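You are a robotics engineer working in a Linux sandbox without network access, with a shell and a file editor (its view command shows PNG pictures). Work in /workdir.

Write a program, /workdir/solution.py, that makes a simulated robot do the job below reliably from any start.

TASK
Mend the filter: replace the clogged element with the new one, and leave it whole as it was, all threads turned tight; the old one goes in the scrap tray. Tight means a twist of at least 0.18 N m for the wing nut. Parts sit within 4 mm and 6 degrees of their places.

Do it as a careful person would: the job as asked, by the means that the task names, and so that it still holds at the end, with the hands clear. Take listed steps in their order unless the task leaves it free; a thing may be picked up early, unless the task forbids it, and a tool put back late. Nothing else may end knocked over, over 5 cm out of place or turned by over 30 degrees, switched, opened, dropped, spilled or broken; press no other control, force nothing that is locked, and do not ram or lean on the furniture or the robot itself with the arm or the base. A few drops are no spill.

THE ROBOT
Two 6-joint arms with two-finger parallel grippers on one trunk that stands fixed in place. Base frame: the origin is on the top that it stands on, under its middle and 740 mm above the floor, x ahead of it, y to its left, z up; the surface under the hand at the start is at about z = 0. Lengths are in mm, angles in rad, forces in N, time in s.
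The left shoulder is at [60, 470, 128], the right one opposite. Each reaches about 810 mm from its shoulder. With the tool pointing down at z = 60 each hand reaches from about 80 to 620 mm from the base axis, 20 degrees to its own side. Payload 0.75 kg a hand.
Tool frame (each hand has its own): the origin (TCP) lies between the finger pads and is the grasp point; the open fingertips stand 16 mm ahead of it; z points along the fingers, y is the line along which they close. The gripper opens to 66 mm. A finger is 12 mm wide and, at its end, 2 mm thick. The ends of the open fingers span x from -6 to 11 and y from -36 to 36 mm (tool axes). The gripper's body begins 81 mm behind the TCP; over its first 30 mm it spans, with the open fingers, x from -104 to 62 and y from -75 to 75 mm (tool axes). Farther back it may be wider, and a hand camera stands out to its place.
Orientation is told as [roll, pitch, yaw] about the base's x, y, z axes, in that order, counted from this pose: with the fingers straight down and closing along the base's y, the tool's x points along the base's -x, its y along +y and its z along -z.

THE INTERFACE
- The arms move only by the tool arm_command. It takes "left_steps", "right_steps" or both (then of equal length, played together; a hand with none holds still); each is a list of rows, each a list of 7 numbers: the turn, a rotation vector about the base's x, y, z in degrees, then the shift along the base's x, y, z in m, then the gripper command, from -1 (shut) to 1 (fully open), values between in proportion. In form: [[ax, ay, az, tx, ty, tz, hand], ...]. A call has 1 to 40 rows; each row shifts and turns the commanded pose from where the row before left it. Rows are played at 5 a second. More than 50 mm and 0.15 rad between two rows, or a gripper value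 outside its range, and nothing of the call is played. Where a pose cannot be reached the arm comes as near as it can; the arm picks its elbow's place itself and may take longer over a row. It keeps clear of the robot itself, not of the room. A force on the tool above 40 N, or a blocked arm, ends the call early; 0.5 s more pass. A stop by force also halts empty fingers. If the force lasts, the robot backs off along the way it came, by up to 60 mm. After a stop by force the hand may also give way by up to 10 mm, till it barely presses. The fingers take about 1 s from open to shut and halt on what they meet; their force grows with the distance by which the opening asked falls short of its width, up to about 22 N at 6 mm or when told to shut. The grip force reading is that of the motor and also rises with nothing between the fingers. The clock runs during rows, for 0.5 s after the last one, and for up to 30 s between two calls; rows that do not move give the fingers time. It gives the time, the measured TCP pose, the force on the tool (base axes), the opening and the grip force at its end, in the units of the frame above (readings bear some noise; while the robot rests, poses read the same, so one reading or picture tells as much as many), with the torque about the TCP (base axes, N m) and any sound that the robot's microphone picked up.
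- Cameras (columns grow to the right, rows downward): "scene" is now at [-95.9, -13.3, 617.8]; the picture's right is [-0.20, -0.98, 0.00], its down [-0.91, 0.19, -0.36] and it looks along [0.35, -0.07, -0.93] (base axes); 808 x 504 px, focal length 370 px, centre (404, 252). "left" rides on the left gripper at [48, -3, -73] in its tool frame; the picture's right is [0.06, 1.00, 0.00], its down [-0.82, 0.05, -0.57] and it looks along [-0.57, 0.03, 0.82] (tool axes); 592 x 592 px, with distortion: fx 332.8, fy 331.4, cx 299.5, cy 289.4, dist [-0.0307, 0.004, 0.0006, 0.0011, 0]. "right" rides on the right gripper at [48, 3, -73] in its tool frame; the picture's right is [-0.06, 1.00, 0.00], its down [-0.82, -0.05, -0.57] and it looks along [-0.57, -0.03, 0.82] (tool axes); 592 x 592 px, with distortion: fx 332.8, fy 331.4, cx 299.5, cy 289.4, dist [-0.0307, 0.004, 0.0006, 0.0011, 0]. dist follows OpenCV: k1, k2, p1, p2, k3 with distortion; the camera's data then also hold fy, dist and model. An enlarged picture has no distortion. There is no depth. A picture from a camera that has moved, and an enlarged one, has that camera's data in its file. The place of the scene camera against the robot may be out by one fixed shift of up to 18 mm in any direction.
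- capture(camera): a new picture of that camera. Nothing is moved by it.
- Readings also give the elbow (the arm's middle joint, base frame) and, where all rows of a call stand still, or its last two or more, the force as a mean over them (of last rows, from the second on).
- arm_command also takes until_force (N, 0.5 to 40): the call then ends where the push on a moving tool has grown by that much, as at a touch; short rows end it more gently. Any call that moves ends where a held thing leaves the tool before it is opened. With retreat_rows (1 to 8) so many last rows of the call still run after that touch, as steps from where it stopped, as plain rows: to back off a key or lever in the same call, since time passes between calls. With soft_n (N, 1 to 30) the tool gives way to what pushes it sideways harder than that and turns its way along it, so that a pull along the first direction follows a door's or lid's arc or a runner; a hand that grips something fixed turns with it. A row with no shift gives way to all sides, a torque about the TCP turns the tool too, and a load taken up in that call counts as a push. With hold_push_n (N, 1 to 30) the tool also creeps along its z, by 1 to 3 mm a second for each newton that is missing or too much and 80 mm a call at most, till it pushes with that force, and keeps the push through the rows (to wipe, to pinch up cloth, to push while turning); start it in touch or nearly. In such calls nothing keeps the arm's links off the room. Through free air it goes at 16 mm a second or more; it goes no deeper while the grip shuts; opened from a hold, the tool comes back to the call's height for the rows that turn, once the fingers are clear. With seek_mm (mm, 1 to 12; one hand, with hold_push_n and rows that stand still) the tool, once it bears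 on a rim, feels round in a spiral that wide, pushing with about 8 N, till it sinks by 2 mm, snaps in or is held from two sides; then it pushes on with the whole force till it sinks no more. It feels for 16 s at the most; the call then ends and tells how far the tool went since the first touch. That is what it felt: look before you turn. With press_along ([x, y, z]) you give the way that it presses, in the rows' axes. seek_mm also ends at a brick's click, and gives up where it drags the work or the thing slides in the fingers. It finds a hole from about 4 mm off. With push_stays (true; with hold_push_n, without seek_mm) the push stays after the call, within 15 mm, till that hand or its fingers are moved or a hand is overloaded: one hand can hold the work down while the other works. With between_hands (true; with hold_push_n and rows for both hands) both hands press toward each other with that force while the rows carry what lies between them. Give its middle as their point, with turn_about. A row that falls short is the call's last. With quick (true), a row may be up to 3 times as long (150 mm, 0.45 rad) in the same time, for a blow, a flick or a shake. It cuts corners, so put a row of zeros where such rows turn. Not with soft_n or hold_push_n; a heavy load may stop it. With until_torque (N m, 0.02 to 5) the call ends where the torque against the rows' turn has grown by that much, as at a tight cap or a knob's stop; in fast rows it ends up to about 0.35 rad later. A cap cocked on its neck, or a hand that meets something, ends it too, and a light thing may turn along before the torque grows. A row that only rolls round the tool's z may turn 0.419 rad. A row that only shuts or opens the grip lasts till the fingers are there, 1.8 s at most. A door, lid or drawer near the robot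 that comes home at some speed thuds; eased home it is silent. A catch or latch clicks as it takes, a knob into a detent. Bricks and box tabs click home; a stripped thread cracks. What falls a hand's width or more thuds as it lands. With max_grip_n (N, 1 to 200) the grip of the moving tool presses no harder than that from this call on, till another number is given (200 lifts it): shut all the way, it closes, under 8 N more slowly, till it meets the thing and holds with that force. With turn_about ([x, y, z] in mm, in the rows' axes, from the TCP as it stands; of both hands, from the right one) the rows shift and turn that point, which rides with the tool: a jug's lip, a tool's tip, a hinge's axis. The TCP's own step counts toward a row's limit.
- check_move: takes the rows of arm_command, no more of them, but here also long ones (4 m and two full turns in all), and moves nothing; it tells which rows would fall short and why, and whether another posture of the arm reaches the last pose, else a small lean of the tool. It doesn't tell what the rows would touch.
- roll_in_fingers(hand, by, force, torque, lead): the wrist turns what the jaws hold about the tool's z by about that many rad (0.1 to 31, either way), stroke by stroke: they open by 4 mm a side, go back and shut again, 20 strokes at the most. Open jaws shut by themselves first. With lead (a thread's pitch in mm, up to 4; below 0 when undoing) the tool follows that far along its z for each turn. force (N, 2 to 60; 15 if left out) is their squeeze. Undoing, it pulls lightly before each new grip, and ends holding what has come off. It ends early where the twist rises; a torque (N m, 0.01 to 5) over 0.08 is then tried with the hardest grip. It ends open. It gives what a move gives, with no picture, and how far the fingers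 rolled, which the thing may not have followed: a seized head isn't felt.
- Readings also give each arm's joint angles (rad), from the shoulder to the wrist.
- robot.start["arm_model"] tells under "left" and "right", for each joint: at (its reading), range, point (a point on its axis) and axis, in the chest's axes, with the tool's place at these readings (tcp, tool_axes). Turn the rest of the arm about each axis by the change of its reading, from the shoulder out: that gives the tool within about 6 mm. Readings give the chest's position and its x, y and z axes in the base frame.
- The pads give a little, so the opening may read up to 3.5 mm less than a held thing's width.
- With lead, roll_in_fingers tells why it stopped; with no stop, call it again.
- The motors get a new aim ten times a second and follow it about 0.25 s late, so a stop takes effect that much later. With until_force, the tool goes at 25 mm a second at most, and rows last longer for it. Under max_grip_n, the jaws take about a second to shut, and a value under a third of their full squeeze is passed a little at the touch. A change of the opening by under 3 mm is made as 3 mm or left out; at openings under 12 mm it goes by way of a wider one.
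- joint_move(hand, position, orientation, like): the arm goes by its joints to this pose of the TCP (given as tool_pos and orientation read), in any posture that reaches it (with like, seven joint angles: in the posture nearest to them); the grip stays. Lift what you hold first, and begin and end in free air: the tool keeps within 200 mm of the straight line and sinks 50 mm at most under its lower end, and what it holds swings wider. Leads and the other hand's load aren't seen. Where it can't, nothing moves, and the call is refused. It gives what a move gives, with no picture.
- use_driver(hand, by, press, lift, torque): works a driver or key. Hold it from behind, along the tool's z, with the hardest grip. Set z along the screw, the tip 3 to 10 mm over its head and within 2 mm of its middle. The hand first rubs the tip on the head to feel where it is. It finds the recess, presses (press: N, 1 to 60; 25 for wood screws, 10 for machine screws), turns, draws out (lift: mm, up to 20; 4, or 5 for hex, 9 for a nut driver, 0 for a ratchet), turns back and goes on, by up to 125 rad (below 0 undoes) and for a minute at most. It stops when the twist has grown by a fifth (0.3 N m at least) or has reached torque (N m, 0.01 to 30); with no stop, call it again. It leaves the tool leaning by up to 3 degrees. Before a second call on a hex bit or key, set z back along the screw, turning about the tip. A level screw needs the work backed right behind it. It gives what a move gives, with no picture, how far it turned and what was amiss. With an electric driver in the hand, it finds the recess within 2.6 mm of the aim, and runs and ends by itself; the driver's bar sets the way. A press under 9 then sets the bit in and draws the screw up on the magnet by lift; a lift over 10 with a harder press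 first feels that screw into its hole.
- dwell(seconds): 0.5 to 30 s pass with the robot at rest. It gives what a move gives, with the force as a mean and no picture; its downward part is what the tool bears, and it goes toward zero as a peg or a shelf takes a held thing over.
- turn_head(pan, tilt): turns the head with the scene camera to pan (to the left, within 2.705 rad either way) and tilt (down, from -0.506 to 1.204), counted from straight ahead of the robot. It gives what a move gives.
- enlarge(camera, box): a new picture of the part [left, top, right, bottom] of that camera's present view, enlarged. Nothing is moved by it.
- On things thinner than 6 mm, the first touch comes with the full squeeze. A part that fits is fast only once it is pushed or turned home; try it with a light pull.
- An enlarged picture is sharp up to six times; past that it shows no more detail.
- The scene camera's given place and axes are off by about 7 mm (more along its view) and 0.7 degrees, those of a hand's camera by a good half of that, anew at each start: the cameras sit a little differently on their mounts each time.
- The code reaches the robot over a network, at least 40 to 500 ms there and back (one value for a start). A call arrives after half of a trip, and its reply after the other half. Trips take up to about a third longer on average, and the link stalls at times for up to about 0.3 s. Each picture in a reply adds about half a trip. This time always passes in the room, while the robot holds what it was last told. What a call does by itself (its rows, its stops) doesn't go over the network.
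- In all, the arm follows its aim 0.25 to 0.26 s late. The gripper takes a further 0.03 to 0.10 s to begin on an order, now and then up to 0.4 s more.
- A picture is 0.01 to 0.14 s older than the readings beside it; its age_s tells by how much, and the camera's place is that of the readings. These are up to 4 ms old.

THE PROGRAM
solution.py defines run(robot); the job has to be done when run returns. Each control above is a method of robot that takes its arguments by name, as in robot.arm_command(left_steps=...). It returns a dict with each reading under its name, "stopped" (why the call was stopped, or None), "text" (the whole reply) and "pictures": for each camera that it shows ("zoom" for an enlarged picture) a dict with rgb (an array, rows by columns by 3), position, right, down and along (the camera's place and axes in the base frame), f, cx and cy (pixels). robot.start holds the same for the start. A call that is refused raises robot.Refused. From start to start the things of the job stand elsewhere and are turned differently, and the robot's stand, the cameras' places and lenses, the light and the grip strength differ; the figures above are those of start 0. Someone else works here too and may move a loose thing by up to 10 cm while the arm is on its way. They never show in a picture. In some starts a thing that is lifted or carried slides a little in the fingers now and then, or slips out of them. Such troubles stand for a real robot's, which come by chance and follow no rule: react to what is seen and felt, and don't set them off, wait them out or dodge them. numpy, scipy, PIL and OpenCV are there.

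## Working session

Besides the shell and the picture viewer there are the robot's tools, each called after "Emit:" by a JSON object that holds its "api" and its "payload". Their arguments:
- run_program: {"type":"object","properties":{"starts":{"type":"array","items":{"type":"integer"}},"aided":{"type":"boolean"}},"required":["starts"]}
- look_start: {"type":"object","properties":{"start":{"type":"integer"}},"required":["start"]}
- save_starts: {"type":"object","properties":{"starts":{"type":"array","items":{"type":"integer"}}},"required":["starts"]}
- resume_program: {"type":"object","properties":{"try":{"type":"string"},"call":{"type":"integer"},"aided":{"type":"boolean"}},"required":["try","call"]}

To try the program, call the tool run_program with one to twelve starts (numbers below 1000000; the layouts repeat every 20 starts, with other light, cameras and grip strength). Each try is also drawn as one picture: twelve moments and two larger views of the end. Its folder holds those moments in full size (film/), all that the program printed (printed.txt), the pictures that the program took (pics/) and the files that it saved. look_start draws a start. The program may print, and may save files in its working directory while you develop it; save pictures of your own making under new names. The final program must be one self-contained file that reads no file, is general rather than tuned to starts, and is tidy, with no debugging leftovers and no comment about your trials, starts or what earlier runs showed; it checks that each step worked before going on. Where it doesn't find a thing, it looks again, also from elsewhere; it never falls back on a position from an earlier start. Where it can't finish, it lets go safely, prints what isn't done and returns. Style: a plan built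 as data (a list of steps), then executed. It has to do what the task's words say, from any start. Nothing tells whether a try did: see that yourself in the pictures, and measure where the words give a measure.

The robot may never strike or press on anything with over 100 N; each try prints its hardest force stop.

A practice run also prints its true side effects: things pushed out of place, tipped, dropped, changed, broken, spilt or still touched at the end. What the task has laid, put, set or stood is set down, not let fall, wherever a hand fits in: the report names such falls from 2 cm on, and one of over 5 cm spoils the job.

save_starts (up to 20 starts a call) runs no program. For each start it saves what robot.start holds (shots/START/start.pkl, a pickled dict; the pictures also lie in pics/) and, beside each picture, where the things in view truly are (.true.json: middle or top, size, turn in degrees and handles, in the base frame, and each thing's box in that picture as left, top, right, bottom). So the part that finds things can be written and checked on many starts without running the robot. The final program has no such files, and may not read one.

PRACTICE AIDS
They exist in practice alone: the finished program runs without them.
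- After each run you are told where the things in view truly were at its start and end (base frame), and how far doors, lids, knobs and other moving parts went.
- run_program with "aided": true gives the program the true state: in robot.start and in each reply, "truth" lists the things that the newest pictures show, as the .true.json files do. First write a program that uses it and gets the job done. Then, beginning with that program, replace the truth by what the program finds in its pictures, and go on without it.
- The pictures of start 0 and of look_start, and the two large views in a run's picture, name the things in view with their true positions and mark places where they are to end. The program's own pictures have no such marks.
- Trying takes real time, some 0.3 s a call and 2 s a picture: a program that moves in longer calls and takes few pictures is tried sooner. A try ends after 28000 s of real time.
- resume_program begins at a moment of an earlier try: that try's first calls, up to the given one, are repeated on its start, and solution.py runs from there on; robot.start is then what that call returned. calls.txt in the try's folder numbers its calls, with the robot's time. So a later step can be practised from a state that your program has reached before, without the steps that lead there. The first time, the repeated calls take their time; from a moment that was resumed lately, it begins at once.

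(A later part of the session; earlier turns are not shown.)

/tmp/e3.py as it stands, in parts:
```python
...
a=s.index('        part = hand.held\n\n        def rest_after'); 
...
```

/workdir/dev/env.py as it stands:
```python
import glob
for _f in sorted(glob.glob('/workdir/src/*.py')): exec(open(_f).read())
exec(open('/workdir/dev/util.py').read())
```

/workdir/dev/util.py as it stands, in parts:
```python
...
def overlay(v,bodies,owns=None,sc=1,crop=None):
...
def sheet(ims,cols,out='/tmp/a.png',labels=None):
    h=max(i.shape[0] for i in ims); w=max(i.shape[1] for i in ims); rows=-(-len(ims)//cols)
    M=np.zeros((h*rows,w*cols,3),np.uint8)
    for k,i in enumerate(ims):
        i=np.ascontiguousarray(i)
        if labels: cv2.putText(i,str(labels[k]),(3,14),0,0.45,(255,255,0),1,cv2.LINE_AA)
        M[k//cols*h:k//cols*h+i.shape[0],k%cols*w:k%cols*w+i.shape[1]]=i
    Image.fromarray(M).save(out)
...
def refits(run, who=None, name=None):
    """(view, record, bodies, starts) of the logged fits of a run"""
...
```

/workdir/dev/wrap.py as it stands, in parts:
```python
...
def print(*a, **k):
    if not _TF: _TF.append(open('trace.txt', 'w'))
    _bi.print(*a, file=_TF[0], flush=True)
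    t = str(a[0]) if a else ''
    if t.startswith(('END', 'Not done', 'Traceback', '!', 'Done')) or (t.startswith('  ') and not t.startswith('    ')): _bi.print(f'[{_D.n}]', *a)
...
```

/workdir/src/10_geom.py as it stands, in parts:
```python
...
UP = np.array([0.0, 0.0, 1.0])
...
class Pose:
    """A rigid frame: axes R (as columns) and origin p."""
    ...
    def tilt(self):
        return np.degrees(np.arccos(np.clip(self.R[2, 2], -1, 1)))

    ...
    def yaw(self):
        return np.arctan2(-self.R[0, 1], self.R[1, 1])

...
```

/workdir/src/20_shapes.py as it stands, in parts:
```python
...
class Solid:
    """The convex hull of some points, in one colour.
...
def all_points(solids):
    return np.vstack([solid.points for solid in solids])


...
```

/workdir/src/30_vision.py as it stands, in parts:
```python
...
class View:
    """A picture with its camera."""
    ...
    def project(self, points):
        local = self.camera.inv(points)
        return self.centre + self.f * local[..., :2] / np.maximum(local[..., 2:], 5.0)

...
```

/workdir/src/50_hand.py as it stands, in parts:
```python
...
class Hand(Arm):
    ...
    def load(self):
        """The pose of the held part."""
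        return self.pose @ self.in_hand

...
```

Emit:
{"api": "run_program", "payload": {"starts": [95,96,97,98,99,101,102,106,110,113,116,118], "aided": true}}

```text
start 95: the program ran to its end; ended at 1023 s after 591 calls; force stops 0; side effects: none; picture: runs/031_start95/film.png
truly, at the start (base frame, mm): new element middle [268.0, -185.0, 33.0], turned 78.0 degrees; filter cover middle [300.0, -50.0, 110.0], turned -90.0 degrees; wing nut middle [300.0, -50.0, 156.0], turned -90.0 degrees; scrap tray top [300.0, 220.0, 4.0], turned -90.0 degrees; scrap tray middle [300.0, 220.0, 15.0], turned -90.0 degrees; diesel filter leaflet middle [513.0, -111.0, 133.0], turned -84.0 degrees
truly, at the end (base frame, mm): new element middle [301.0, -50.0, 73.0], turned 95.0 degrees; filter cover middle [300.0, -50.0, 110.0], turned -29.0 degrees; wing nut middle [300.0, -50.0, 156.0], turned -133.0 degrees; clogged element middle [302.0, 218.0, 37.0], turned -74.0 degrees; scrap tray top [300.0, 220.0, 4.0], turned -90.0 degrees; scrap tray middle [300.0, 220.0, 15.0], turned -90.0 degrees
[155] ! DROP wing nut from [ 228.8 -120.8  199.7]
[157]   the wing nut has slipped out of the fingers
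[179] ! DROP cover from [ 164.9 -107.1  178. ]
[181]   the cover has slipped out of the fingers
[386] ! way_out wing nut [ 379.7 -179.9   12. ] ('right', array([ 387.6, -144.7,   25.1]), 14, -15) [-19.4 -72.4   0. ]
[404] ! way_out wing nut [ 385.8 -235.2   12. ] ('right', array([ 395.6, -213.2,   25. ]), 0, 150) [-37.5 -65.    0. ]
[421] ! way_out wing nut [ 387.5 -237.    12. ] ('right', array([ 388.8, -207.9,   23.9]), 14, 165) [-19.4 -72.4   0. ]
[586] ! twist_home True M 0.53 friction 0.12
[591] Done: the filter is mended.
[591] END calls 591 sim 1022.7 real 995 cpu 48

start 96: the program ran to its end; ended at 1084 s after 752 calls; force stops 0; side effects: none; picture: runs/031_start96/film.png
truly, at the start (base frame, mm): new element middle [190.0, -188.0, 33.0], turned -71.0 degrees; filter cover middle [350.0, -50.0, 110.0], turned -90.0 degrees; wing nut middle [350.0, -50.0, 156.0], turned -90.0 degrees; scrap tray top [350.0, 220.0, 4.0], turned -90.0 degrees; scrap tray middle [350.0, 220.0, 15.0], turned -90.0 degrees; diesel filter leaflet middle [563.0, -16.0, 133.0], turned -89.0 degrees
truly, at the end (base frame, mm): filter cover middle [350.0, -49.0, 110.0], turned 62.0 degrees; wing nut middle [350.0, -50.0, 156.0], turned 46.0 degrees; clogged element middle [356.0, 219.0, 37.0], turned -73.0 degrees; scrap tray top [350.0, 220.0, 4.0], turned -90.0 degrees; scrap tray middle [350.0, 220.0, 15.0], turned -90.0 degrees
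[148] ! DROP wing nut from [312.8 -35.6 160.5]
[150]   the wing nut has slipped out of the fingers
[290] ! DROP cover from [ 330.4 -116.4  183.6]
[292]   the cover has slipped out of the fingers
[355]   the new element is not where it was
[504]   the hand met something on its way
[508]   the hand met something on its way
[747] ! twist_home True M 0.55 friction 0.09
[752] Done: the filter is mended.
[752] END calls 752 sim 1084.1 real 1172 cpu 100

start 97: the program ran to its end; ended at 1575 s after 1127 calls; force stops 0; side effects: none; picture: runs/031_start97/film.png
truly, at the start (base frame, mm): new element middle [122.0, -128.0, 33.0], turned -46.0 degrees; filter cover middle [200.0, 0.0, 110.0], turned -90.0 degrees; wing nut middle [200.0, 0.0, 156.0], turned -90.0 degrees; scrap tray top [200.0, 270.0, 4.0], turned -90.0 degrees; scrap tray middle [200.0, 270.0, 15.0], turned -90.0 degrees; fuel filter box middle [520.0, -455.0, 45.0], turned -93.0 degrees; fuel filter box middle [510.0, -550.0, 45.0], turned -85.0 degrees; diesel filter leaflet middle [416.0, -118.0, 133.0], turned -90.0 degrees
truly, at the end (base frame, mm): filter cover middle [200.0, 0.0, 110.0], turned -79.0 degrees; wing nut middle [200.0, 0.0, 156.0], turned -88.0 degrees; clogged element middle [201.0, 270.0, 37.0], turned -61.0 degrees; scrap tray top [200.0, 270.0, 4.0], turned -90.0 degrees; scrap tray middle [200.0, 270.0, 15.0], turned -90.0 degrees; spray can middle [510.0, 560.0, 100.0], turned -90.0 degrees; fuel filter box middle [520.0, -455.0, 45.0], turned -93.0 degrees
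[151] ! DROP wing nut from [103.7 -33.3 198.9]
[153]   the wing nut has slipped out of the fingers
[175] ! DROP cover from [-26.1 136.  120.7]
[177]   the cover has slipped out of the fingers
[366]   the wing nut is not where it was
[502]   the wing nut is not where it was
[614]   the wing nut is not where it was
[724]   the wing nut is not where it was
[831]   the wing nut is not to be seen
[1122] ! twist_home True M 0.53 friction 0.12
[1127] Done: the filter is mended.
[1127] END calls 1127 sim 1575.0 real 1819 cpu 248

start 98: the program ran to its end; ended at 933 s after 630 calls; force stops 0; side effects: none; picture: runs/031_start98/film.png
truly, at the start (base frame, mm): new element middle [271.0, -183.0, 33.0], turned 34.0 degrees; filter cover middle [250.0, -50.0, 110.0], turned -90.0 degrees; wing nut middle [250.0, -50.0, 156.0], turned -90.0 degrees; scrap tray top [250.0, 220.0, 4.0], turned -90.0 degrees; diesel filter leaflet middle [479.0, -20.0, 133.0], turned -91.0 degrees; scrap tray middle [250.0, 220.0, 15.0], turned -90.0 degrees
truly, at the end (base frame, mm): filter cover middle [250.0, -50.0, 110.0], turned -113.0 degrees; wing nut middle [250.0, -50.0, 156.0], turned -72.0 degrees; clogged element middle [251.0, 217.0, 37.0], turned -61.0 degrees; scrap tray top [250.0, 220.0, 4.0], turned -90.0 degrees; scrap tray middle [250.0, 220.0, 15.0], turned -90.0 degrees
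[147] ! DROP wing nut from [ 55.2 -54.1 120.9]
[149]   the wing nut has slipped out of the fingers
[275] ! DROP cover from [ -14.3 -199.8  122.7]
[277]   the cover has slipped out of the fingers
[625] ! twist_home True M 0.48 friction 0.11
[630] Done: the filter is mended.
[630] END calls 630 sim 932.5 real 1027 cpu 89

start 99: the program ran to its end; ended at 1247 s after 825 calls; force stops 0; side effects: none; picture: runs/031_start99/film.png
truly, at the start (base frame, mm): new element middle [154.0, -323.0, 33.0], turned -74.0 degrees; filter cover middle [200.0, 0.0, 110.0], turned -90.0 degrees; wing nut middle [200.0, 0.0, 156.0], turned -90.0 degrees; scrap tray top [200.0, 270.0, 4.0], turned -90.0 degrees; diesel filter leaflet middle [455.0, -123.0, 133.0], turned -90.0 degrees; scrap tray middle [200.0, 270.0, 15.0], turned -90.0 degrees; fuel filter box middle [520.0, -455.0, 45.0], turned -93.0 degrees
truly, at the end (base frame, mm): filter cover middle [200.0, -1.0, 110.0], turned 127.0 degrees; wing nut middle [200.0, 0.0, 156.0], turned 61.0 degrees; clogged element middle [203.0, 271.0, 37.0], turned -76.0 degrees; scrap tray top [200.0, 270.0, 4.0], turned -90.0 degrees; scrap tray middle [200.0, 270.0, 15.0], turned -90.0 degrees; spray can middle [510.0, 560.0, 100.0], turned -90.0 degrees; fuel filter box middle [520.0, -455.0, 45.0], turned -93.0 degrees
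[144] ! DROP wing nut from [  6.9  82.9 109.6]
[146]   the wing nut has slipped out of the fingers
[264] ! DROP cover from [288.3 -62.7 199.5]
[266]   the cover has slipped out of the fingers
[614]   the hand met something on its way
[820] ! twist_home True M 0.54 friction 0.11
[825] Done: the filter is mended.
[825] END calls 825 sim 1246.5 real 1274 cpu 83

start 101: the program ran to its end; ended at 962 s after 581 calls; force stops 0; side effects: none; picture: runs/031_start101/film.png
truly, at the start (base frame, mm): new element middle [141.0, -156.0, 33.0], turned 17.0 degrees; filter cover middle [150.0, 0.0, 110.0], turned -90.0 degrees; wing nut middle [150.0, 0.0, 156.0], turned -90.0 degrees; scrap tray top [150.0, 270.0, 4.0], turned -90.0 degrees; fuel filter box middle [470.0, -455.0, 45.0], turned -93.0 degrees; fuel filter box middle [460.0, -550.0, 45.0], turned -85.0 degrees; scrap tray middle [150.0, 270.0, 15.0], turned -90.0 degrees; diesel filter leaflet middle [385.0, -85.0, 133.0], turned -89.0 degrees
truly, at the end (base frame, mm): filter cover middle [150.0, 1.0, 110.0], turned -61.0 degrees; wing nut middle [150.0, 0.0, 156.0], turned -87.0 degrees; clogged element middle [154.0, 271.0, 37.0], turned -89.0 degrees; scrap tray top [150.0, 270.0, 4.0], turned -90.0 degrees; scrap tray middle [150.0, 270.0, 15.0], turned -90.0 degrees; spray can middle [460.0, 560.0, 100.0], turned -90.0 degrees; fuel filter box middle [470.0, -455.0, 45.0], turned -93.0 degrees; fuel filter box middle [460.0, -550.0, 45.0], turned -85.0 degrees
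[151] ! DROP wing nut from [ 23.2 106.  181.8]
[153]   the wing nut has slipped out of the fingers
[195] ! DROP cover from [ 60.1 -26.2 193.4]
[197]   the cover has slipped out of the fingers
[576] ! twist_home True M 0.52 friction 0.09
[581] Done: the filter is mended.
[581] END calls 581 sim 961.9 real 969 cpu 47

start 102: the program ran to its end; ended at 941 s after 627 calls; force stops 0; side effects: none; picture: runs/031_start102/film.png
truly, at the start (base frame, mm): new element middle [194.0, -181.0, 33.0], turned -36.0 degrees; filter cover middle [250.0, 100.0, 110.0], turned -90.0 degrees; wing nut middle [250.0, 100.0, 156.0], turned -90.0 degrees; scrap tray top [250.0, 370.0, 4.0], turned -90.0 degrees; scrap tray middle [250.0, 370.0, 15.0], turned -90.0 degrees; fuel filter box middle [560.0, -450.0, 45.0], turned -85.0 degrees; diesel filter leaflet middle [452.0, 42.0, 133.0], turned -80.0 degrees; fuel filter box middle [570.0, -355.0, 45.0], turned -93.0 degrees
truly, at the end (base frame, mm): new element middle [251.0, 101.0, 73.0], turned -4.0 degrees; hold-down spring middle [250.0, 99.0, 114.0], turned -120.0 degrees; filter cover middle [35.0, -113.0, 40.0], turned -136.0 degrees; wing nut middle [326.0, 264.0, 8.0], turned 51.0 degrees; clogged element middle [252.0, 371.0, 37.0], turned -60.0 degrees; scrap tray top [250.0, 371.0, 4.0], turned -90.0 degrees; scrap tray middle [250.0, 371.0, 15.0], turned -90.0 degrees
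[134] ! DROP wing nut from [103.  145.3 181.3]
[136]   the wing nut has slipped out of the fingers
[158] ! DROP cover from [186.5 111.4 191.9]
[160]   the cover has slipped out of the fingers
[327]   the new element is not where it was
[417]   the fingers do not get down beside the cover
[432]   the fingers do not get down beside the cover
[445]   the fingers do not get down beside the cover
[456]   the fingers do not get down beside the cover
[469]   the fingers do not get down beside the cover
[481]   the fingers do not get down beside the cover
[481] ! way_out cover [ 37.8 -48.   39. ] ('left', array([ 97.8, -13.4,  24.3]), 28, -150) [-65.  -37.5   0. ]
[595]   the fingers do not get down beside the cover
[599]   the cover lies otherwise than thought
[602]   the cover lies otherwise than thought
[604]   the cover lies otherwise than thought
[606]   the cover lies otherwise than thought
[609]   the cover lies otherwise than thought
[612]   the cover lies otherwise than thought
[626]   the cover is not where it was
[626] Not done: put the cover back; put the wing nut on; tighten the wing nut; take the hands clear
[627] END calls 627 sim 940.6 real 974 cpu 79

start 106: the program ran to its end; ended at 940 s after 669 calls; force stops 0; side effects: none; picture: runs/031_start106/film.png
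truly, at the start (base frame, mm): new element middle [357.0, -138.0, 33.0], turned 122.0 degrees; filter cover middle [250.0, 50.0, 110.0], turned -90.0 degrees; wing nut middle [250.0, 50.0, 156.0], turned -90.0 degrees; scrap tray top [250.0, 320.0, 4.0], turned -90.0 degrees; scrap tray middle [250.0, 320.0, 15.0], turned -90.0 degrees; diesel filter leaflet middle [514.0, 73.0, 133.0], turned -89.0 degrees; fuel filter box middle [560.0, -500.0, 45.0], turned -85.0 degrees; fuel filter box middle [570.0, -405.0, 45.0], turned -93.0 degrees
truly, at the end (base frame, mm): filter cover middle [250.0, 50.0, 110.0], turned -89.0 degrees; wing nut middle [250.0, 50.0, 156.0], turned 36.0 degrees; clogged element middle [249.0, 321.0, 37.0], turned -59.0 degrees; scrap tray top [250.0, 320.0, 4.0], turned -90.0 degrees; scrap tray middle [250.0, 320.0, 15.0], turned -90.0 degrees
[161] ! DROP wing nut from [146.6   2.4 206.9]
[163]   the wing nut has slipped out of the fingers
[285] ! DROP cover from [ 75.5 227.2  93.9]
[287]   the cover has slipped out of the fingers
[664] ! twist_home True M 0.57 friction 0.12
[669] Done: the filter is mended.
[669] END calls 669 sim 939.7 real 1019 cpu 82

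start 110: the program ran to its end; ended at 2765 s after 1805 calls; force stops 0; side effects: none; picture: runs/031_start110/film.png
truly, at the start (base frame, mm): new element middle [274.0, -215.0, 33.0], turned 24.0 degrees; filter cover middle [250.0, -50.0, 110.0], turned -90.0 degrees; wing nut middle [250.0, -50.0, 156.0], turned -90.0 degrees; scrap tray top [250.0, 220.0, 4.0], turned -90.0 degrees; diesel filter leaflet middle [464.0, 16.0, 133.0], turned -86.0 degrees; spray can middle [560.0, 510.0, 100.0], turned -90.0 degrees; scrap tray middle [250.0, 220.0, 15.0], turned -90.0 degrees
truly, at the end (base frame, mm): filter cover middle [250.0, -49.0, 110.0], turned -102.0 degrees; wing nut middle [172.0, -214.0, 9.0], turned -132.0 degrees; clogged element middle [257.0, 219.0, 37.0], turned -75.0 degrees; scrap tray top [250.0, 220.0, 4.0], turned -90.0 degrees; scrap tray middle [250.0, 220.0, 15.0], turned -90.0 degrees
[148] ! DROP wing nut from [ 82.2  -8.8 166.8]
[150]   the wing nut has slipped out of the fingers
[181] ! DROP cover from [168.6 -73.8 119.5]
[183]   the cover has slipped out of the fingers
[379]   the wing nut is not where it was
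[491]   the wing nut is not where it was
[606]   the wing nut is not where it was
[714]   the wing nut is not to be seen
[744]   the wing nut is not where it was
[856]   the wing nut is not where it was
[970]   the wing nut is not where it was
[1079]   the wing nut is not to be seen
[1103] ! way_out wing nut [ 197.7 -218.3    9. ] ('right', array([ 161.7, -206. ,   25. ]), 0, 75) [ 72.4 -19.4   0. ]
[1201]   the wing nut is not where it was
[1314]   the wing nut is not where it was
[1429]   the wing nut is not where it was
[1538]   the wing nut is not to be seen
[1619] ! way_out wing nut [ 245.1 -232.1    9. ] ('right', array([ 285.9, -243.1,   19.2]), 42, -15) [-72.4  19.4   0. ]
[1689]   the wing nut is not where it was
[1804]   the wing nut is not where it was
[1804] Not done: put the wing nut on; tighten the wing nut; take the hands clear
[1805] END calls 1805 sim 2764.6 real 3025 cpu 575

start 113: the program ran to its end; ended at 1660 s after 1010 calls; force stops 0; side effects: none; picture: runs/031_start113/film.png
truly, at the start (base frame, mm): new element middle [160.0, -169.0, 33.0], turned -84.0 degrees; filter cover middle [300.0, -100.0, 110.0], turned -90.0 degrees; wing nut middle [300.0, -100.0, 156.0], turned -90.0 degrees; scrap tray top [300.0, 170.0, 4.0], turned -90.0 degrees; diesel filter leaflet middle [524.0, -84.0, 133.0], turned -101.0 degrees; spray can middle [610.0, 460.0, 100.0], turned -90.0 degrees; scrap tray middle [300.0, 170.0, 15.0], turned -90.0 degrees
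truly, at the end (base frame, mm): filter cover middle [301.0, -100.0, 110.0], turned -128.0 degrees; clogged element middle [296.0, 167.0, 37.0], turned -28.0 degrees; scrap tray top [300.0, 170.0, 4.0], turned -90.0 degrees; scrap tray middle [300.0, 170.0, 15.0], turned -90.0 degrees
[138] ! DROP wing nut from [ 307.9 -227.1   97.5]
[140]   the wing nut has slipped out of the fingers
[164] ! DROP cover from [ 277.  -145.1  121.4]
[166]   the cover has slipped out of the fingers
[267]   the new element has slipped out of the fingers
[379]   the cover has slipped out of the fingers
[439] ! way_out wing nut [ 392.1 -183.3   12. ] ('right', array([ 399.7, -149.2,   25.1]), 14, -15) [-19.4 -72.4   0. ]
[458] ! way_out wing nut [ 383.1 -242.9   12. ] ('right', array([ 381.7, -206.6,   25.1]), 14, 0) [ -0. -75.   0.]
[478] ! way_out wing nut [ 403.7 -286.9   12. ] ('right', array([ 376.8, -268.9,   23.9]), 14, -135) [ 53. -53.   0.]
[513]   the wing nut has slipped out of the fingers
[620]   the hand met something on its way
[621]   the hand met something on its way
[622]   the hand met something on its way
[622] ! way_out wing nut [  30.5 -322.4    9. ] ('right', array([  -5.3, -340.4,   19.2]), 42, 135) [53. 53.  0.]
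[623]   the hand met something on its way
[623] ! way_out wing nut [  30.5 -322.4    9. ] ('right', array([  -5.3, -340.4,   19.2]), 42, 135) [53. 53.  0.]
[624]   the hand met something on its way
[624] ! way_out wing nut [  30.5 -322.4    9. ] ('right', array([  59. , -309.9,   19.2]), 42, 90) [-75.   0.   0.]
[737]   the wing nut has slipped out of the fingers
[858]   the wing nut has slipped out of the fingers
[868] ! way_out wing nut [ -21.6 -349.    12. ] ('right', array([  10.7, -327.3,   19.2]), 42, 105) [-72.4 -19.4   0. ]
[871]   the hand met something on its way
[872]   the hand met something on its way
[873]   the hand met something on its way
[874]   the hand met something on its way
[874] ! way_out wing nut [ -26.3 -351.3   12. ] ('right', array([   5.6, -329.7,   19.2]), 42, 105) [-72.4 -19.4   0. ]
[893] ! way_out wing nut [ -44.7 -359.9   12. ] ('right', array([ -73.6, -384.8,   19.2]), 42, 150) [37.5 65.   0. ]
[894]   the hand met something on its way
[894] ! way_out wing nut [ -44.7 -359.9   12. ] ('right', array([ -19.1, -330.6,   19.2]), 42, 120) [-65.  -37.5   0. ]
[1009]   the wing nut is not to be seen
[1009] Not done: put the wing nut on; tighten the wing nut; take the hands clear
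[1010] END calls 1010 sim 1659.5 real 1716 cpu 193

start 116: the program ran to its end; ended at 1206 s after 832 calls; force stops 0; side effects: none; picture: runs/031_start116/film.png
truly, at the start (base frame, mm): new element middle [190.0, -188.0, 33.0], turned -71.0 degrees; filter cover middle [350.0, -50.0, 110.0], turned -90.0 degrees; wing nut middle [350.0, -50.0, 156.0], turned -90.0 degrees; scrap tray top [350.0, 220.0, 4.0], turned -90.0 degrees; scrap tray middle [350.0, 220.0, 15.0], turned -90.0 degrees; diesel filter leaflet middle [563.0, -16.0, 133.0], turned -89.0 degrees
truly, at the end (base frame, mm): new element middle [351.0, -50.0, 73.0], turned -71.0 degrees; filter cover middle [351.0, -50.0, 110.0], turned -82.0 degrees; wing nut middle [350.0, -50.0, 159.0], turned -118.0 degrees; clogged element middle [354.0, 219.0, 37.0], turned -74.0 degrees; scrap tray top [350.0, 220.0, 4.0], turned -90.0 degrees; scrap tray middle [350.0, 220.0, 15.0], turned -90.0 degrees
[163] ! DROP wing nut from [244.8 -61.3 178.2]
[165]   the wing nut has slipped out of the fingers
[189] ! DROP cover from [ 407.7 -193.7  186. ]
[191]   the cover has slipped out of the fingers
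[485]   the fingers did not shut on the wing nut
[515]   the fingers did not shut on the wing nut
[545]   the fingers did not shut on the wing nut
[575]   the fingers did not shut on the wing nut
[605]   the fingers did not shut on the wing nut
[635]   the fingers did not shut on the wing nut
[665]   the fingers did not shut on the wing nut
[695]   the fingers did not shut on the wing nut
[725]   the fingers did not shut on the wing nut
[736]   the fingers do not get down beside the wing nut
[759]   the fingers did not shut on the wing nut
[789]   the fingers did not shut on the wing nut
[820]   the fingers did not shut on the wing nut
[831]   the fingers do not get down beside the wing nut
[831] Not done: tighten the wing nut; take the hands clear
[832] END calls 832 sim 1206.1 real 1082 cpu 52

start 118: the program ran to its end; ended at 2851 s after 1974 calls; force stops 0; side effects: none; picture: runs/031_start118/film.png
truly, at the start (base frame, mm): new element middle [271.0, -183.0, 33.0], turned 34.0 degrees; filter cover middle [250.0, -50.0, 110.0], turned -90.0 degrees; wing nut middle [250.0, -50.0, 156.0], turned -90.0 degrees; scrap tray top [250.0, 220.0, 4.0], turned -90.0 degrees; diesel filter leaflet middle [479.0, -20.0, 133.0], turned -91.0 degrees; scrap tray middle [250.0, 220.0, 15.0], turned -90.0 degrees
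truly, at the end (base frame, mm): filter cover middle [250.0, -50.0, 110.0], turned -20.0 degrees; wing nut middle [199.0, -227.0, 8.0], turned 57.0 degrees; clogged element middle [252.0, 216.0, 37.0], turned -64.0 degrees; scrap tray top [250.0, 220.0, 4.0], turned -90.0 degrees; scrap tray middle [250.0, 220.0, 15.0], turned -90.0 degrees
[160] ! DROP wing nut from [ 83.8  -4.5 152.3]
[162]   the wing nut has slipped out of the fingers
[235] ! DROP cover from [ 92.4 -56.3 117.5]
[237]   the cover has slipped out of the fingers
[422]   the wing nut is not where it was
[564]   the wing nut is not where it was
[686]   the wing nut is not where it was
[805]   the wing nut is not where it was
[911]   the wing nut is not to be seen
[1028]   the wing nut is not where it was
[1147]   the wing nut is not where it was
[1252]   the wing nut is not to be seen
[1373]   the wing nut is not where it was
[1478] ! way_out wing nut [101.3  73.5   9. ] ('right', array([113.3,  38.5,  25. ]), 0, 15) [-19.4  72.4   0. ]
[1596]   the wing nut is not where it was
[1704]   the wing nut is not where it was
[1806]   the wing nut is not to be seen
[1949]   the fingers did not shut on the wing nut
[1970]   the fingers did not shut on the wing nut
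[1970] Not done: put the wing nut on; tighten the wing nut; take the hands clear
[1974] END calls 1974 sim 2850.5 real 3060 cpu 560
```

```bash
cd /workdir && for r in 97 110 118; do echo "=== $r"; grep 'sight wing nut\|^  the wing\|route wing\|DROP wing' runs/031_start$r/trace.txt | awk '/DROP/{p=1} p' | sed -e 's/  */ /g; s/ (.*s)$//' | cut -c1-175 | head -24; done
```

```text
=== 97
! DROP wing nut from [103.7 -33.3 198.9]
 the wing nut has slipped out of the fingers
 route wing nut [ 272.2 -132.4 9. ] tilt 90 yaw -25 None None
 route wing nut [ 272.2 -132.4 9. ] tilt 90 yaw -25 None ('right', -7, 155)
 [364] 524s sight wing nut share 0.48 moved [ 0.6 -0.1 2.3] at [ 272.8 -132.6 11.9] tilt 93 yaw -25 TRUE[364] [296.0, -132.0] z[0.0, 18.0] yaw65.0 tilt90
 [364] 524s sight wing nut share 0.19 moved [-7.8 3.5 1.6] at [ 274.8 -133.9 1.6] tilt [ 2.1 -0.2] yaw 119 TRUE[364] [296.0, -132.0] z[0.0, 18.0] yaw65.0 tilt90
 [364] 524s sight wing nut share 0.48 moved [ 0.6 -0.1 2.3] at [ 272.8 -132.6 11.9] tilt 93 yaw -25 TRUE[364] [296.0, -132.0] z[0.0, 18.0] yaw65.0 tilt90
 [364] 524s sight wing nut share 0.62 moved [ 0.8 -0.3 4.1] at [ 273.9 -133.3 17. ] tilt 114 yaw -25 TRUE[364] [296.0, -132.0] z[0.0, 18.0] yaw65.0 tilt90
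 [366] 527s sight wing nut share 0.47 moved [ 1. -0.8 3.8] at [ 273.9 -133.4 16.1] tilt 112 yaw -25 TRUE[366] [296.0, -132.0] z[0.0, 18.0] yaw65.0 tilt90
 the wing nut is not where it was
 route wing nut [ 272.3 -132.5 9. ] tilt 90 yaw -25 None None
 route wing nut [ 272.3 -132.5 9. ] tilt 90 yaw -25 None ('right', 7, -25)
 [477] 677s sight wing nut share 0.61 moved [-0.4 -0.2 2.9] at [ 271.8 -132.8 11.6] tilt 89 yaw -24 TRUE[477] [296.0, -132.0] z[0.0, 18.0] yaw65.0 tilt90
 [477] 677s sight wing nut share 0.28 moved [ 3.9 -2.1 -14.6] at [ 286.9 -139. -14.5] tilt [ 0.7 -3.3] yaw 155 TRUE[477] [296.0, -132.0] z[0.0, 18.0] yaw65.0 tilt90
 [477] 677s sight wing nut share 0.62 moved [-0.5 -0.1 2.9] at [ 271.8 -132.7 11.6] tilt 89 yaw -24 TRUE[477] [296.0, -132.0] z[0.0, 18.0] yaw65.0 tilt90
 [477] 677s sight wing nut share 0.51 moved [-0.6 -0.1 6.1] at [ 272. -132.8 17.2] tilt 105 yaw -25 TRUE[477] [296.0, -132.0] z[0.0, 18.0] yaw65.0 tilt90
 [479] 679s sight wing nut share 0.60 moved [-0.9 0.7 2.3] at [ 272.3 -132.9 11.2] tilt 89 yaw -24 TRUE[479] [296.0, -132.0] z[0.0, 18.0] yaw65.0 tilt90
 [484] 685s sight wing nut share 0.62 moved [-0.8 0.5 0.7] at [ 272.8 -133.1 9.9] tilt 91 yaw -24 TRUE[484] [296.0, -132.0] z[0.0, 18.0] yaw65.0 tilt90
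 [498] 708s sight wing nut share 0.60 moved [ 0.6 -1.3 0.8] at [ 207.2 -211.5 9.7] tilt 90 yaw 120 TRUE[498] [213.0, -192.0] z[0.0, 18.0] yaw-150.0 tilt90
 [498] 708s sight wing nut share 0.30 moved [ -2.3 1.3 -10.8] at [ 198.1 -200.8 -10.6] tilt [ 0.7 10.2] yaw 111 TRUE[498] [213.0, -192.0] z[0.0, 18.0] yaw-150.0 tilt90
 [498] 708s sight wing nut share 0.61 moved [ 0.5 -1.2 0.7] at [ 207.1 -211.5 9.6] tilt 89 yaw 120 TRUE[498] [213.0, -192.0] z[0.0, 18.0] yaw-150.0 tilt90
 [498] 708s sight wing nut share 0.46 moved [ 0.9 -1.7 5.6] at [ 207.1 -211.6 17.1] tilt 107 yaw 120 TRUE[498] [213.0, -192.0] z[0.0, 18.0] yaw-150.0 tilt90
 route wing nut [ 206.9 -211.1 9. ] tilt 90 yaw 120 None ('right', -44, 120)
 [500] 713s sight wing nut share 0.64 moved [0.3 6.7 2.4] at [ 207.4 -204.2 13.3] tilt 99 yaw 122 TRUE[500] [213.0, -192.0] z[0.0, 18.0] yaw-150.0 tilt90
=== 110
! DROP wing nut from [ 82.2 -8.8 166.8]
 the wing nut has slipped out of the fingers
 route wing nut [110.8 73.4 9. ] tilt 90 yaw 25 None None
 route wing nut [110.8 73.4 9. ] tilt 90 yaw 25 None ('right', 0, 25)
 [354] 573s sight wing nut share 0.65 moved [-5.7 5. 0.5] at [105.2 78.4 8.7] tilt 86 yaw 26 TRUE[354] [105.0, 83.0] z[0.0, 18.0] yaw116.0 tilt90
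 [354] 573s sight wing nut share 0.16 moved [ -4.6 6.1 -24.3] at [116.8 84.9 -24.3] tilt [ 1. -1.3] yaw 30 TRUE[354] [105.0, 83.0] z[0.0, 18.0] yaw116.0 tilt90
 [354] 573s sight wing nut share 0.66 moved [-5.7 5. 0.6] at [105.1 78.4 8.8] tilt 86 yaw 26 TRUE[354] [105.0, 83.0] z[0.0, 18.0] yaw116.0 tilt90
 [354] 573s sight wing nut share 0.51 moved [-5.9 4.8 4.8] at [105.8 78.5 17.4] tilt 113 yaw 26 TRUE[354] [105.0, 83.0] z[0.0, 18.0] yaw116.0 tilt90
 [356] 576s sight wing nut share 0.62 moved [-0.4 0.1 -0.1] at [104.9 78.6 8.1] tilt 86 yaw 25 TRUE[356] [105.0, 83.0] z[0.0, 18.0] yaw116.0 tilt90
 [361] 582s sight wing nut share 0.66 moved [-0.3 0.1 -1.3] at [104.7 78.6 7.6] tilt 90 yaw 26 TRUE[361] [105.0, 83.0] z[0.0, 18.0] yaw116.0 tilt90
 [375] 606s sight wing nut share 0.46 moved [1.1 2.4 1.5] at [ 204.2 -230.2 9.1] tilt 84 yaw 111 TRUE[375] [187.0, -221.0] z[0.0, 18.0] yaw-160.0 tilt90
 [375] 606s sight wing nut share 0.17 moved [-8.3 -1.7 15.2] at [ 189.6 -222.7 15.2] tilt [ 4. -2.4] yaw 73 TRUE[375] [187.0, -221.0] z[0.0, 18.0] yaw-160.0 tilt90
 [375] 606s sight wing nut share 0.50 moved [1.1 2.4 1.3] at [ 204.1 -230.2 9. ] tilt 84 yaw 111 TRUE[375] [187.0, -221.0] z[0.0, 18.0] yaw-160.0 tilt90
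 [375] 606s sight wing nut share 0.50 moved [1.2 2. 5.3] at [ 203.8 -230. 17.6] tilt 111 yaw 110 TRUE[375] [187.0, -221.0] z[0.0, 18.0] yaw-160.0 tilt90
 route wing nut [ 204. -229.6 9. ] tilt 90 yaw 111 None ('right', -44, 111)
 [377] 612s sight wing nut share 0.55 moved [2.8 4.6 5.3] at [ 206.8 -224.9 16.2] tilt 99 yaw 111 TRUE[377] [187.0, -221.0] z[0.0, 18.0] yaw-160.0 tilt90
 [377] 612s sight wing nut share 0.15 moved [20.8 11.8 0.8] at [ 220.6 -206.4 0.8] tilt [-0.1 -0.8] yaw 138 TRUE[377] [187.0, -221.0] z[0.0, 18.0] yaw-160.0 tilt90
 [377] 612s sight wing nut share 0.56 moved [2.8 4.6 5.3] at [ 206.8 -224.9 16.3] tilt 100 yaw 111 TRUE[377] [187.0, -221.0] z[0.0, 18.0] yaw-160.0 tilt90
 [377] 612s sight wing nut share 0.48 moved [3. 4.1 6.7] at [ 206.7 -225. 18.6] tilt 109 yaw 111 TRUE[377] [187.0, -221.0] z[0.0, 18.0] yaw-160.0 tilt90
 [379] 615s sight wing nut share 0.42 moved [-0.1 -0.6 2.5] at [ 207.3 -226.3 11.1] tilt 88 yaw 112 TRUE[379] [187.0, -221.0] z[0.0, 18.0] yaw-160.0 tilt90
 the wing nut is not where it was
 route wing nut [ 202.1 -229.9 9. ] tilt 90 yaw 110 None ('left', -44, 110)
 [489] 778s sight wing nut share 0.55 moved [-7.1 -2.8 6.4] at [ 194.9 -232.6 17.1] tilt 98 yaw 109 TRUE[489] [187.0, -221.0] z[0.0, 18.0] yaw-160.0 tilt90
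 [489] 778s sight wing nut share 0.16 moved [-25.7 -9.2 -0.9] at [ 172.3 -227.7 -0.9] tilt [ 0.4 -0.3] yaw 80 TRUE[489] [187.0, -221.0] z[0.0, 18.0] yaw-160.0 tilt90
=== 118
! DROP wing nut from [ 83.8 -4.5 152.3]
 the wing nut has slipped out of the fingers
 route wing nut [ 52.8 152.5 9. ] tilt 90 yaw 46 None None
 route wing nut [ 52.8 152.5 9. ] tilt 90 yaw 46 None ('left', 0, -134)
 [415] 618s sight wing nut share 0.44 moved [0.1 2.3 2.3] at [ 52.8 154.9 11.2] tilt 90 yaw 45 TRUE[415] [64.0, 142.0] z[0.0, 18.0] yaw-45.0 tilt90
 [415] 618s sight wing nut share 0.16 moved [ 14.1 -10.9 0.2] at [ 75.3 150.4 0.2] tilt [-0.2 -1.4] yaw 67 TRUE[415] [64.0, 142.0] z[0.0, 18.0] yaw-45.0 tilt90
 [415] 618s sight wing nut share 0.45 moved [0.2 2.3 2.4] at [ 52.9 154.9 11.4] tilt 90 yaw 45 TRUE[415] [64.0, 142.0] z[0.0, 18.0] yaw-45.0 tilt90
 [415] 618s sight wing nut share 0.53 moved [0.5 2.6 4.9] at [ 53.9 155.8 17.6] tilt 113 yaw 45 TRUE[415] [64.0, 142.0] z[0.0, 18.0] yaw-45.0 tilt90
 [417] 621s sight wing nut share 0.49 moved [0.7 0.5 3.8] at [ 53.9 155.7 17.3] tilt 117 yaw 45 TRUE[417] [64.0, 142.0] z[0.0, 18.0] yaw-45.0 tilt90
 [422] 626s sight wing nut share 0.28 moved [1.1 1.2 2.2] at [ 53.9 156.2 16. ] tilt 119 yaw 43 TRUE[422] [64.0, 142.0] z[0.0, 18.0] yaw-45.0 tilt90
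 the wing nut is not where it was
 route wing nut [ 54.1 152. 9. ] tilt 90 yaw 45 None None
 route wing nut [ 54.1 152. 9. ] tilt 90 yaw 45 None ('left', 0, 45)
 [527] 781s sight wing nut share 0.64 moved [-1.1 3.4 4. ] at [ 52.9 155.5 12.2] tilt 87 yaw 45 TRUE[527] [64.0, 142.0] z[0.0, 18.0] yaw-45.0 tilt90
 [527] 781s sight wing nut share 0.19 moved [-5.3 3.8 3.9] at [ 57.1 164.5 3.9] tilt [ 0.8 -0.3] yaw 42 TRUE[527] [64.0, 142.0] z[0.0, 18.0] yaw-45.0 tilt90
 [527] 781s sight wing nut share 0.64 moved [-1.2 3.3 4.1] at [ 52.9 155.4 12.4] tilt 87 yaw 45 TRUE[527] [64.0, 142.0] z[0.0, 18.0] yaw-45.0 tilt90
 [527] 781s sight wing nut share 0.53 moved [-1.3 3.1 8.5] at [ 53.6 155.8 21.3] tilt 114 yaw 45 TRUE[527] [64.0, 142.0] z[0.0, 18.0] yaw-45.0 tilt90
 [530] 785s sight wing nut share 0.57 moved [-0.1 -0.7 3. ] at [ 53.7 155.9 11.5] tilt 88 yaw 45 TRUE[530] [64.0, 142.0] z[0.0, 18.0] yaw-45.0 tilt90
 [537] 793s sight wing nut share 0.66 moved [-0.3 -0.7 1.9] at [ 54.3 156.1 11. ] tilt 91 yaw 45 TRUE[537] [64.0, 142.0] z[0.0, 18.0] yaw-45.0 tilt90
 [551] 815s sight wing nut share 0.63 moved [ 0.7 -0.5 3. ] at [88.9 75.3 11.5] tilt 88 yaw 13 TRUE[551] [102.0, 55.0] z[0.0, 18.0] yaw-76.0 tilt90
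 [551] 815s sight wing nut share 0.22 moved [ 8.5 1.5 -8. ] at [108.4 80.2 -8. ] tilt [ 0.3 -0.4] yaw 14 TRUE[551] [102.0, 55.0] z[0.0, 18.0] yaw-76.0 tilt90
 [551] 815s sight wing nut share 0.62 moved [ 0.7 -0.5 3. ] at [88.9 75.3 11.5] tilt 88 yaw 13 TRUE[551] [102.0, 55.0] z[0.0, 18.0] yaw-76.0 tilt90
 [551] 815s sight wing nut share 0.48 moved [ 0.7 -0.6 6.9] at [89.8 75.2 19.4] tilt 112 yaw 14 TRUE[551] [102.0, 55.0] z[0.0, 18.0] yaw-76.0 tilt90
 route wing nut [89.9 75.7 9. ] tilt 90 yaw 13 None ('left', -44, 13)
```

```bash
cd /workdir && cat > /tmp/nutv_set.py <<'E'
exec(open('/workdir/dev/env.py').read())
import re
out=[]
for d in sorted(glob.glob('runs/02[1-9]_*')+glob.glob('runs/03*_*')):
    run=os.path.basename(d)
    if not os.path.exists(d+'/fits.pkl'): continue
    T={}
    for l in open(d+'/trace.txt'):
        m=re.match(r'\s+\[(\d+)\] \S+ (sight|search_table) wing nut.*TRUE\[(\d+)\] \[([-\d.]+), ([-\d.]+)\] z\[([-\d.]+), ([-\d.]+)\] yaw([-\d.]+) tilt(\d+)',l)
        if m and m[1]==m[3]: T[int(m[1])]=[float(x) for x in m.groups()[2:]]
    if not any(t[6]>45 for t in T.values()): continue
    best={}
    try:
        for v,r,B,S in refits(run,('sight','search_table'),'wing nut'):
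            if r['n'] not in T or T[r['n']][3]>30: continue
            t=T[r['n']]; P=Pose(*r['pose']); c=P(UP*12)
            if np.hypot(c[0]-t[1],c[1]-t[2])>45: continue
            sc=r['share']+(abs(P.tilt-t[6])<14)
            if r['n'] not in best or sc>best[r['n']][2]: best[r['n']]=(v,r,sc)
    except Exception as e: print(run,e)
    for n,(v,r,sc) in best.items():
        if T[n][6]<45 and n%3: continue
        out.append((run,n,r['who'],r['share'],v.rgb.astype(np.float16),{k:getattr(v,k) for k in ('f','centre','gains','size')},(v.camera.R,v.camera.p),r,sc>1,T[n]))
pickle.dump(out,open('/tmp/nutviews.pkl','wb'))
import collections
print(len(out),sorted(collections.Counter((o[2],int(o[9][6]),o[8]) for o in out).items()))
E
python3 /tmp/nutv_set.py; cat > /tmp/nutv_show.py <<'E'
exec(open('/workdir/dev/env.py').read())
V=pickle.load(open('/tmp/nutviews.pkl','rb'))
S=[v for v in V if v[2]=='sight' and v[9][6]>45 and v[8]]
S=sorted(S,key=lambda v:v[3]); S=S[:len(S)*2//3:max(1,len(S)*2//3//24)][:24]
ims=[];lab=[]
for v in S:
    w=View.__new__(View); w.__dict__.update(v[5]); w.rgb=v[4].astype(np.float32); w.camera=Pose(*v[6]); r=v[7]
    B=[([Solid(p.astype(float),c,ww,f) for p,c,ww,f in S_],Pose(*P)) for S_,P in r['bodies']]
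    px=w.project(B[r['own']][1](all_points(B[r['own']][0]))); c=(px.min(0)+px.max(0))/2; h=(px.max(0)-px.min(0)).max()/2+12
    im=overlay(w,B,[r['own']],sc=2,crop=[*(c-h),*(c+h)]); ims.append(cv2.resize(im,(310,310))); lab.append(f'{v[0][:3]}_{v[0][9:]} {v[1]} {v[3]:.2f} t{Pose(*r["pose"]).tilt:.0f}/{v[9][6]:.0f}')
sheet(ims,6,'/tmp/a.png',lab)
E
python3 /tmp/nutv_show.py
```

```text
bash: 15565 Killed                     python3 /tmp/nutv_set.py
Traceback (most recent call last):
  File "/tmp/nutv_show.py", line 2, in <module>
    V=pickle.load(open('/tmp/nutviews.pkl','rb'))
EOFError: Ran out of input
```

View /tmp/a.png

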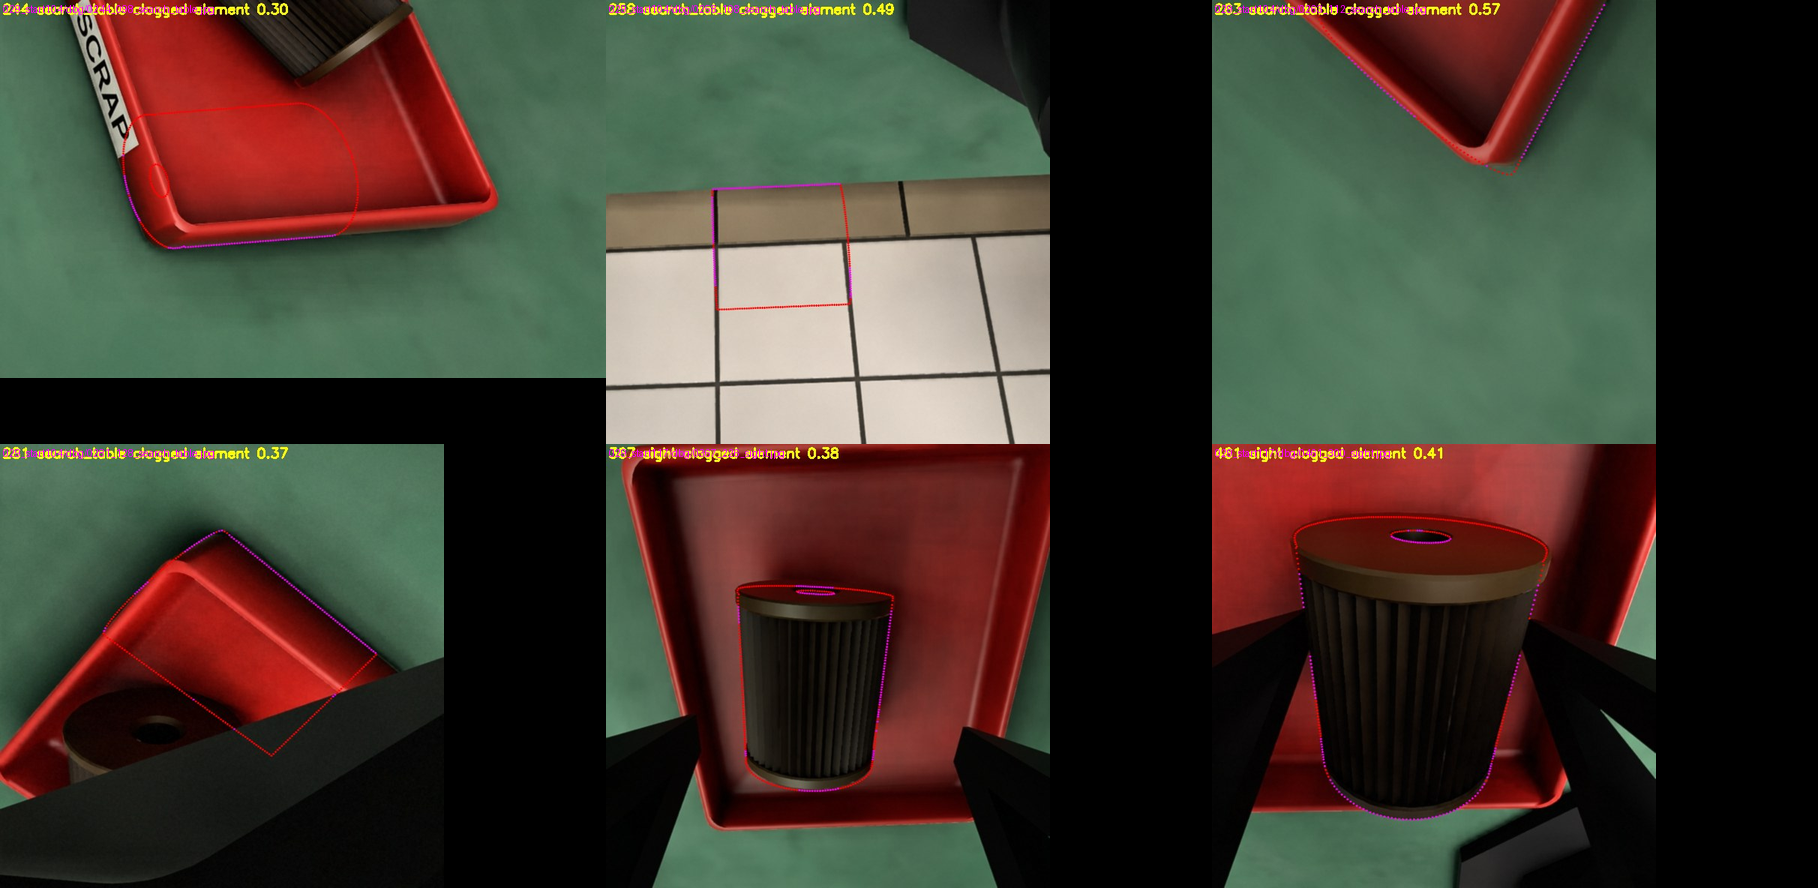

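```bash
cd /workdir && ls && wc -l src/*.py && cat mk.sh && ls tries 2>/dev/null | tail -5
```

```text
dev
mk.sh
pics
runs
shots
solution.py
src
start0
tools
   84 src/10_geom.py
  107 src/20_shapes.py
  316 src/30_vision.py
  218 src/40_arm.py
  176 src/50_hand.py
  413 src/60_bench.py
  461 src/70_job.py
   43 src/90_main.py
 1818 total
#!/bin/sh
# mk.sh            -> final program;  mk.sh dev [extra.py] -> with the logging wrapper
cd /workdir
if [ "$1" = dev ]; then cat src/*.py dev/wrap.py $2 > solution.py; else cat src/*.py > solution.py; fi
python3 -c "import ast;ast.parse(open('solution.py').read())" && wc -l solution.py
```

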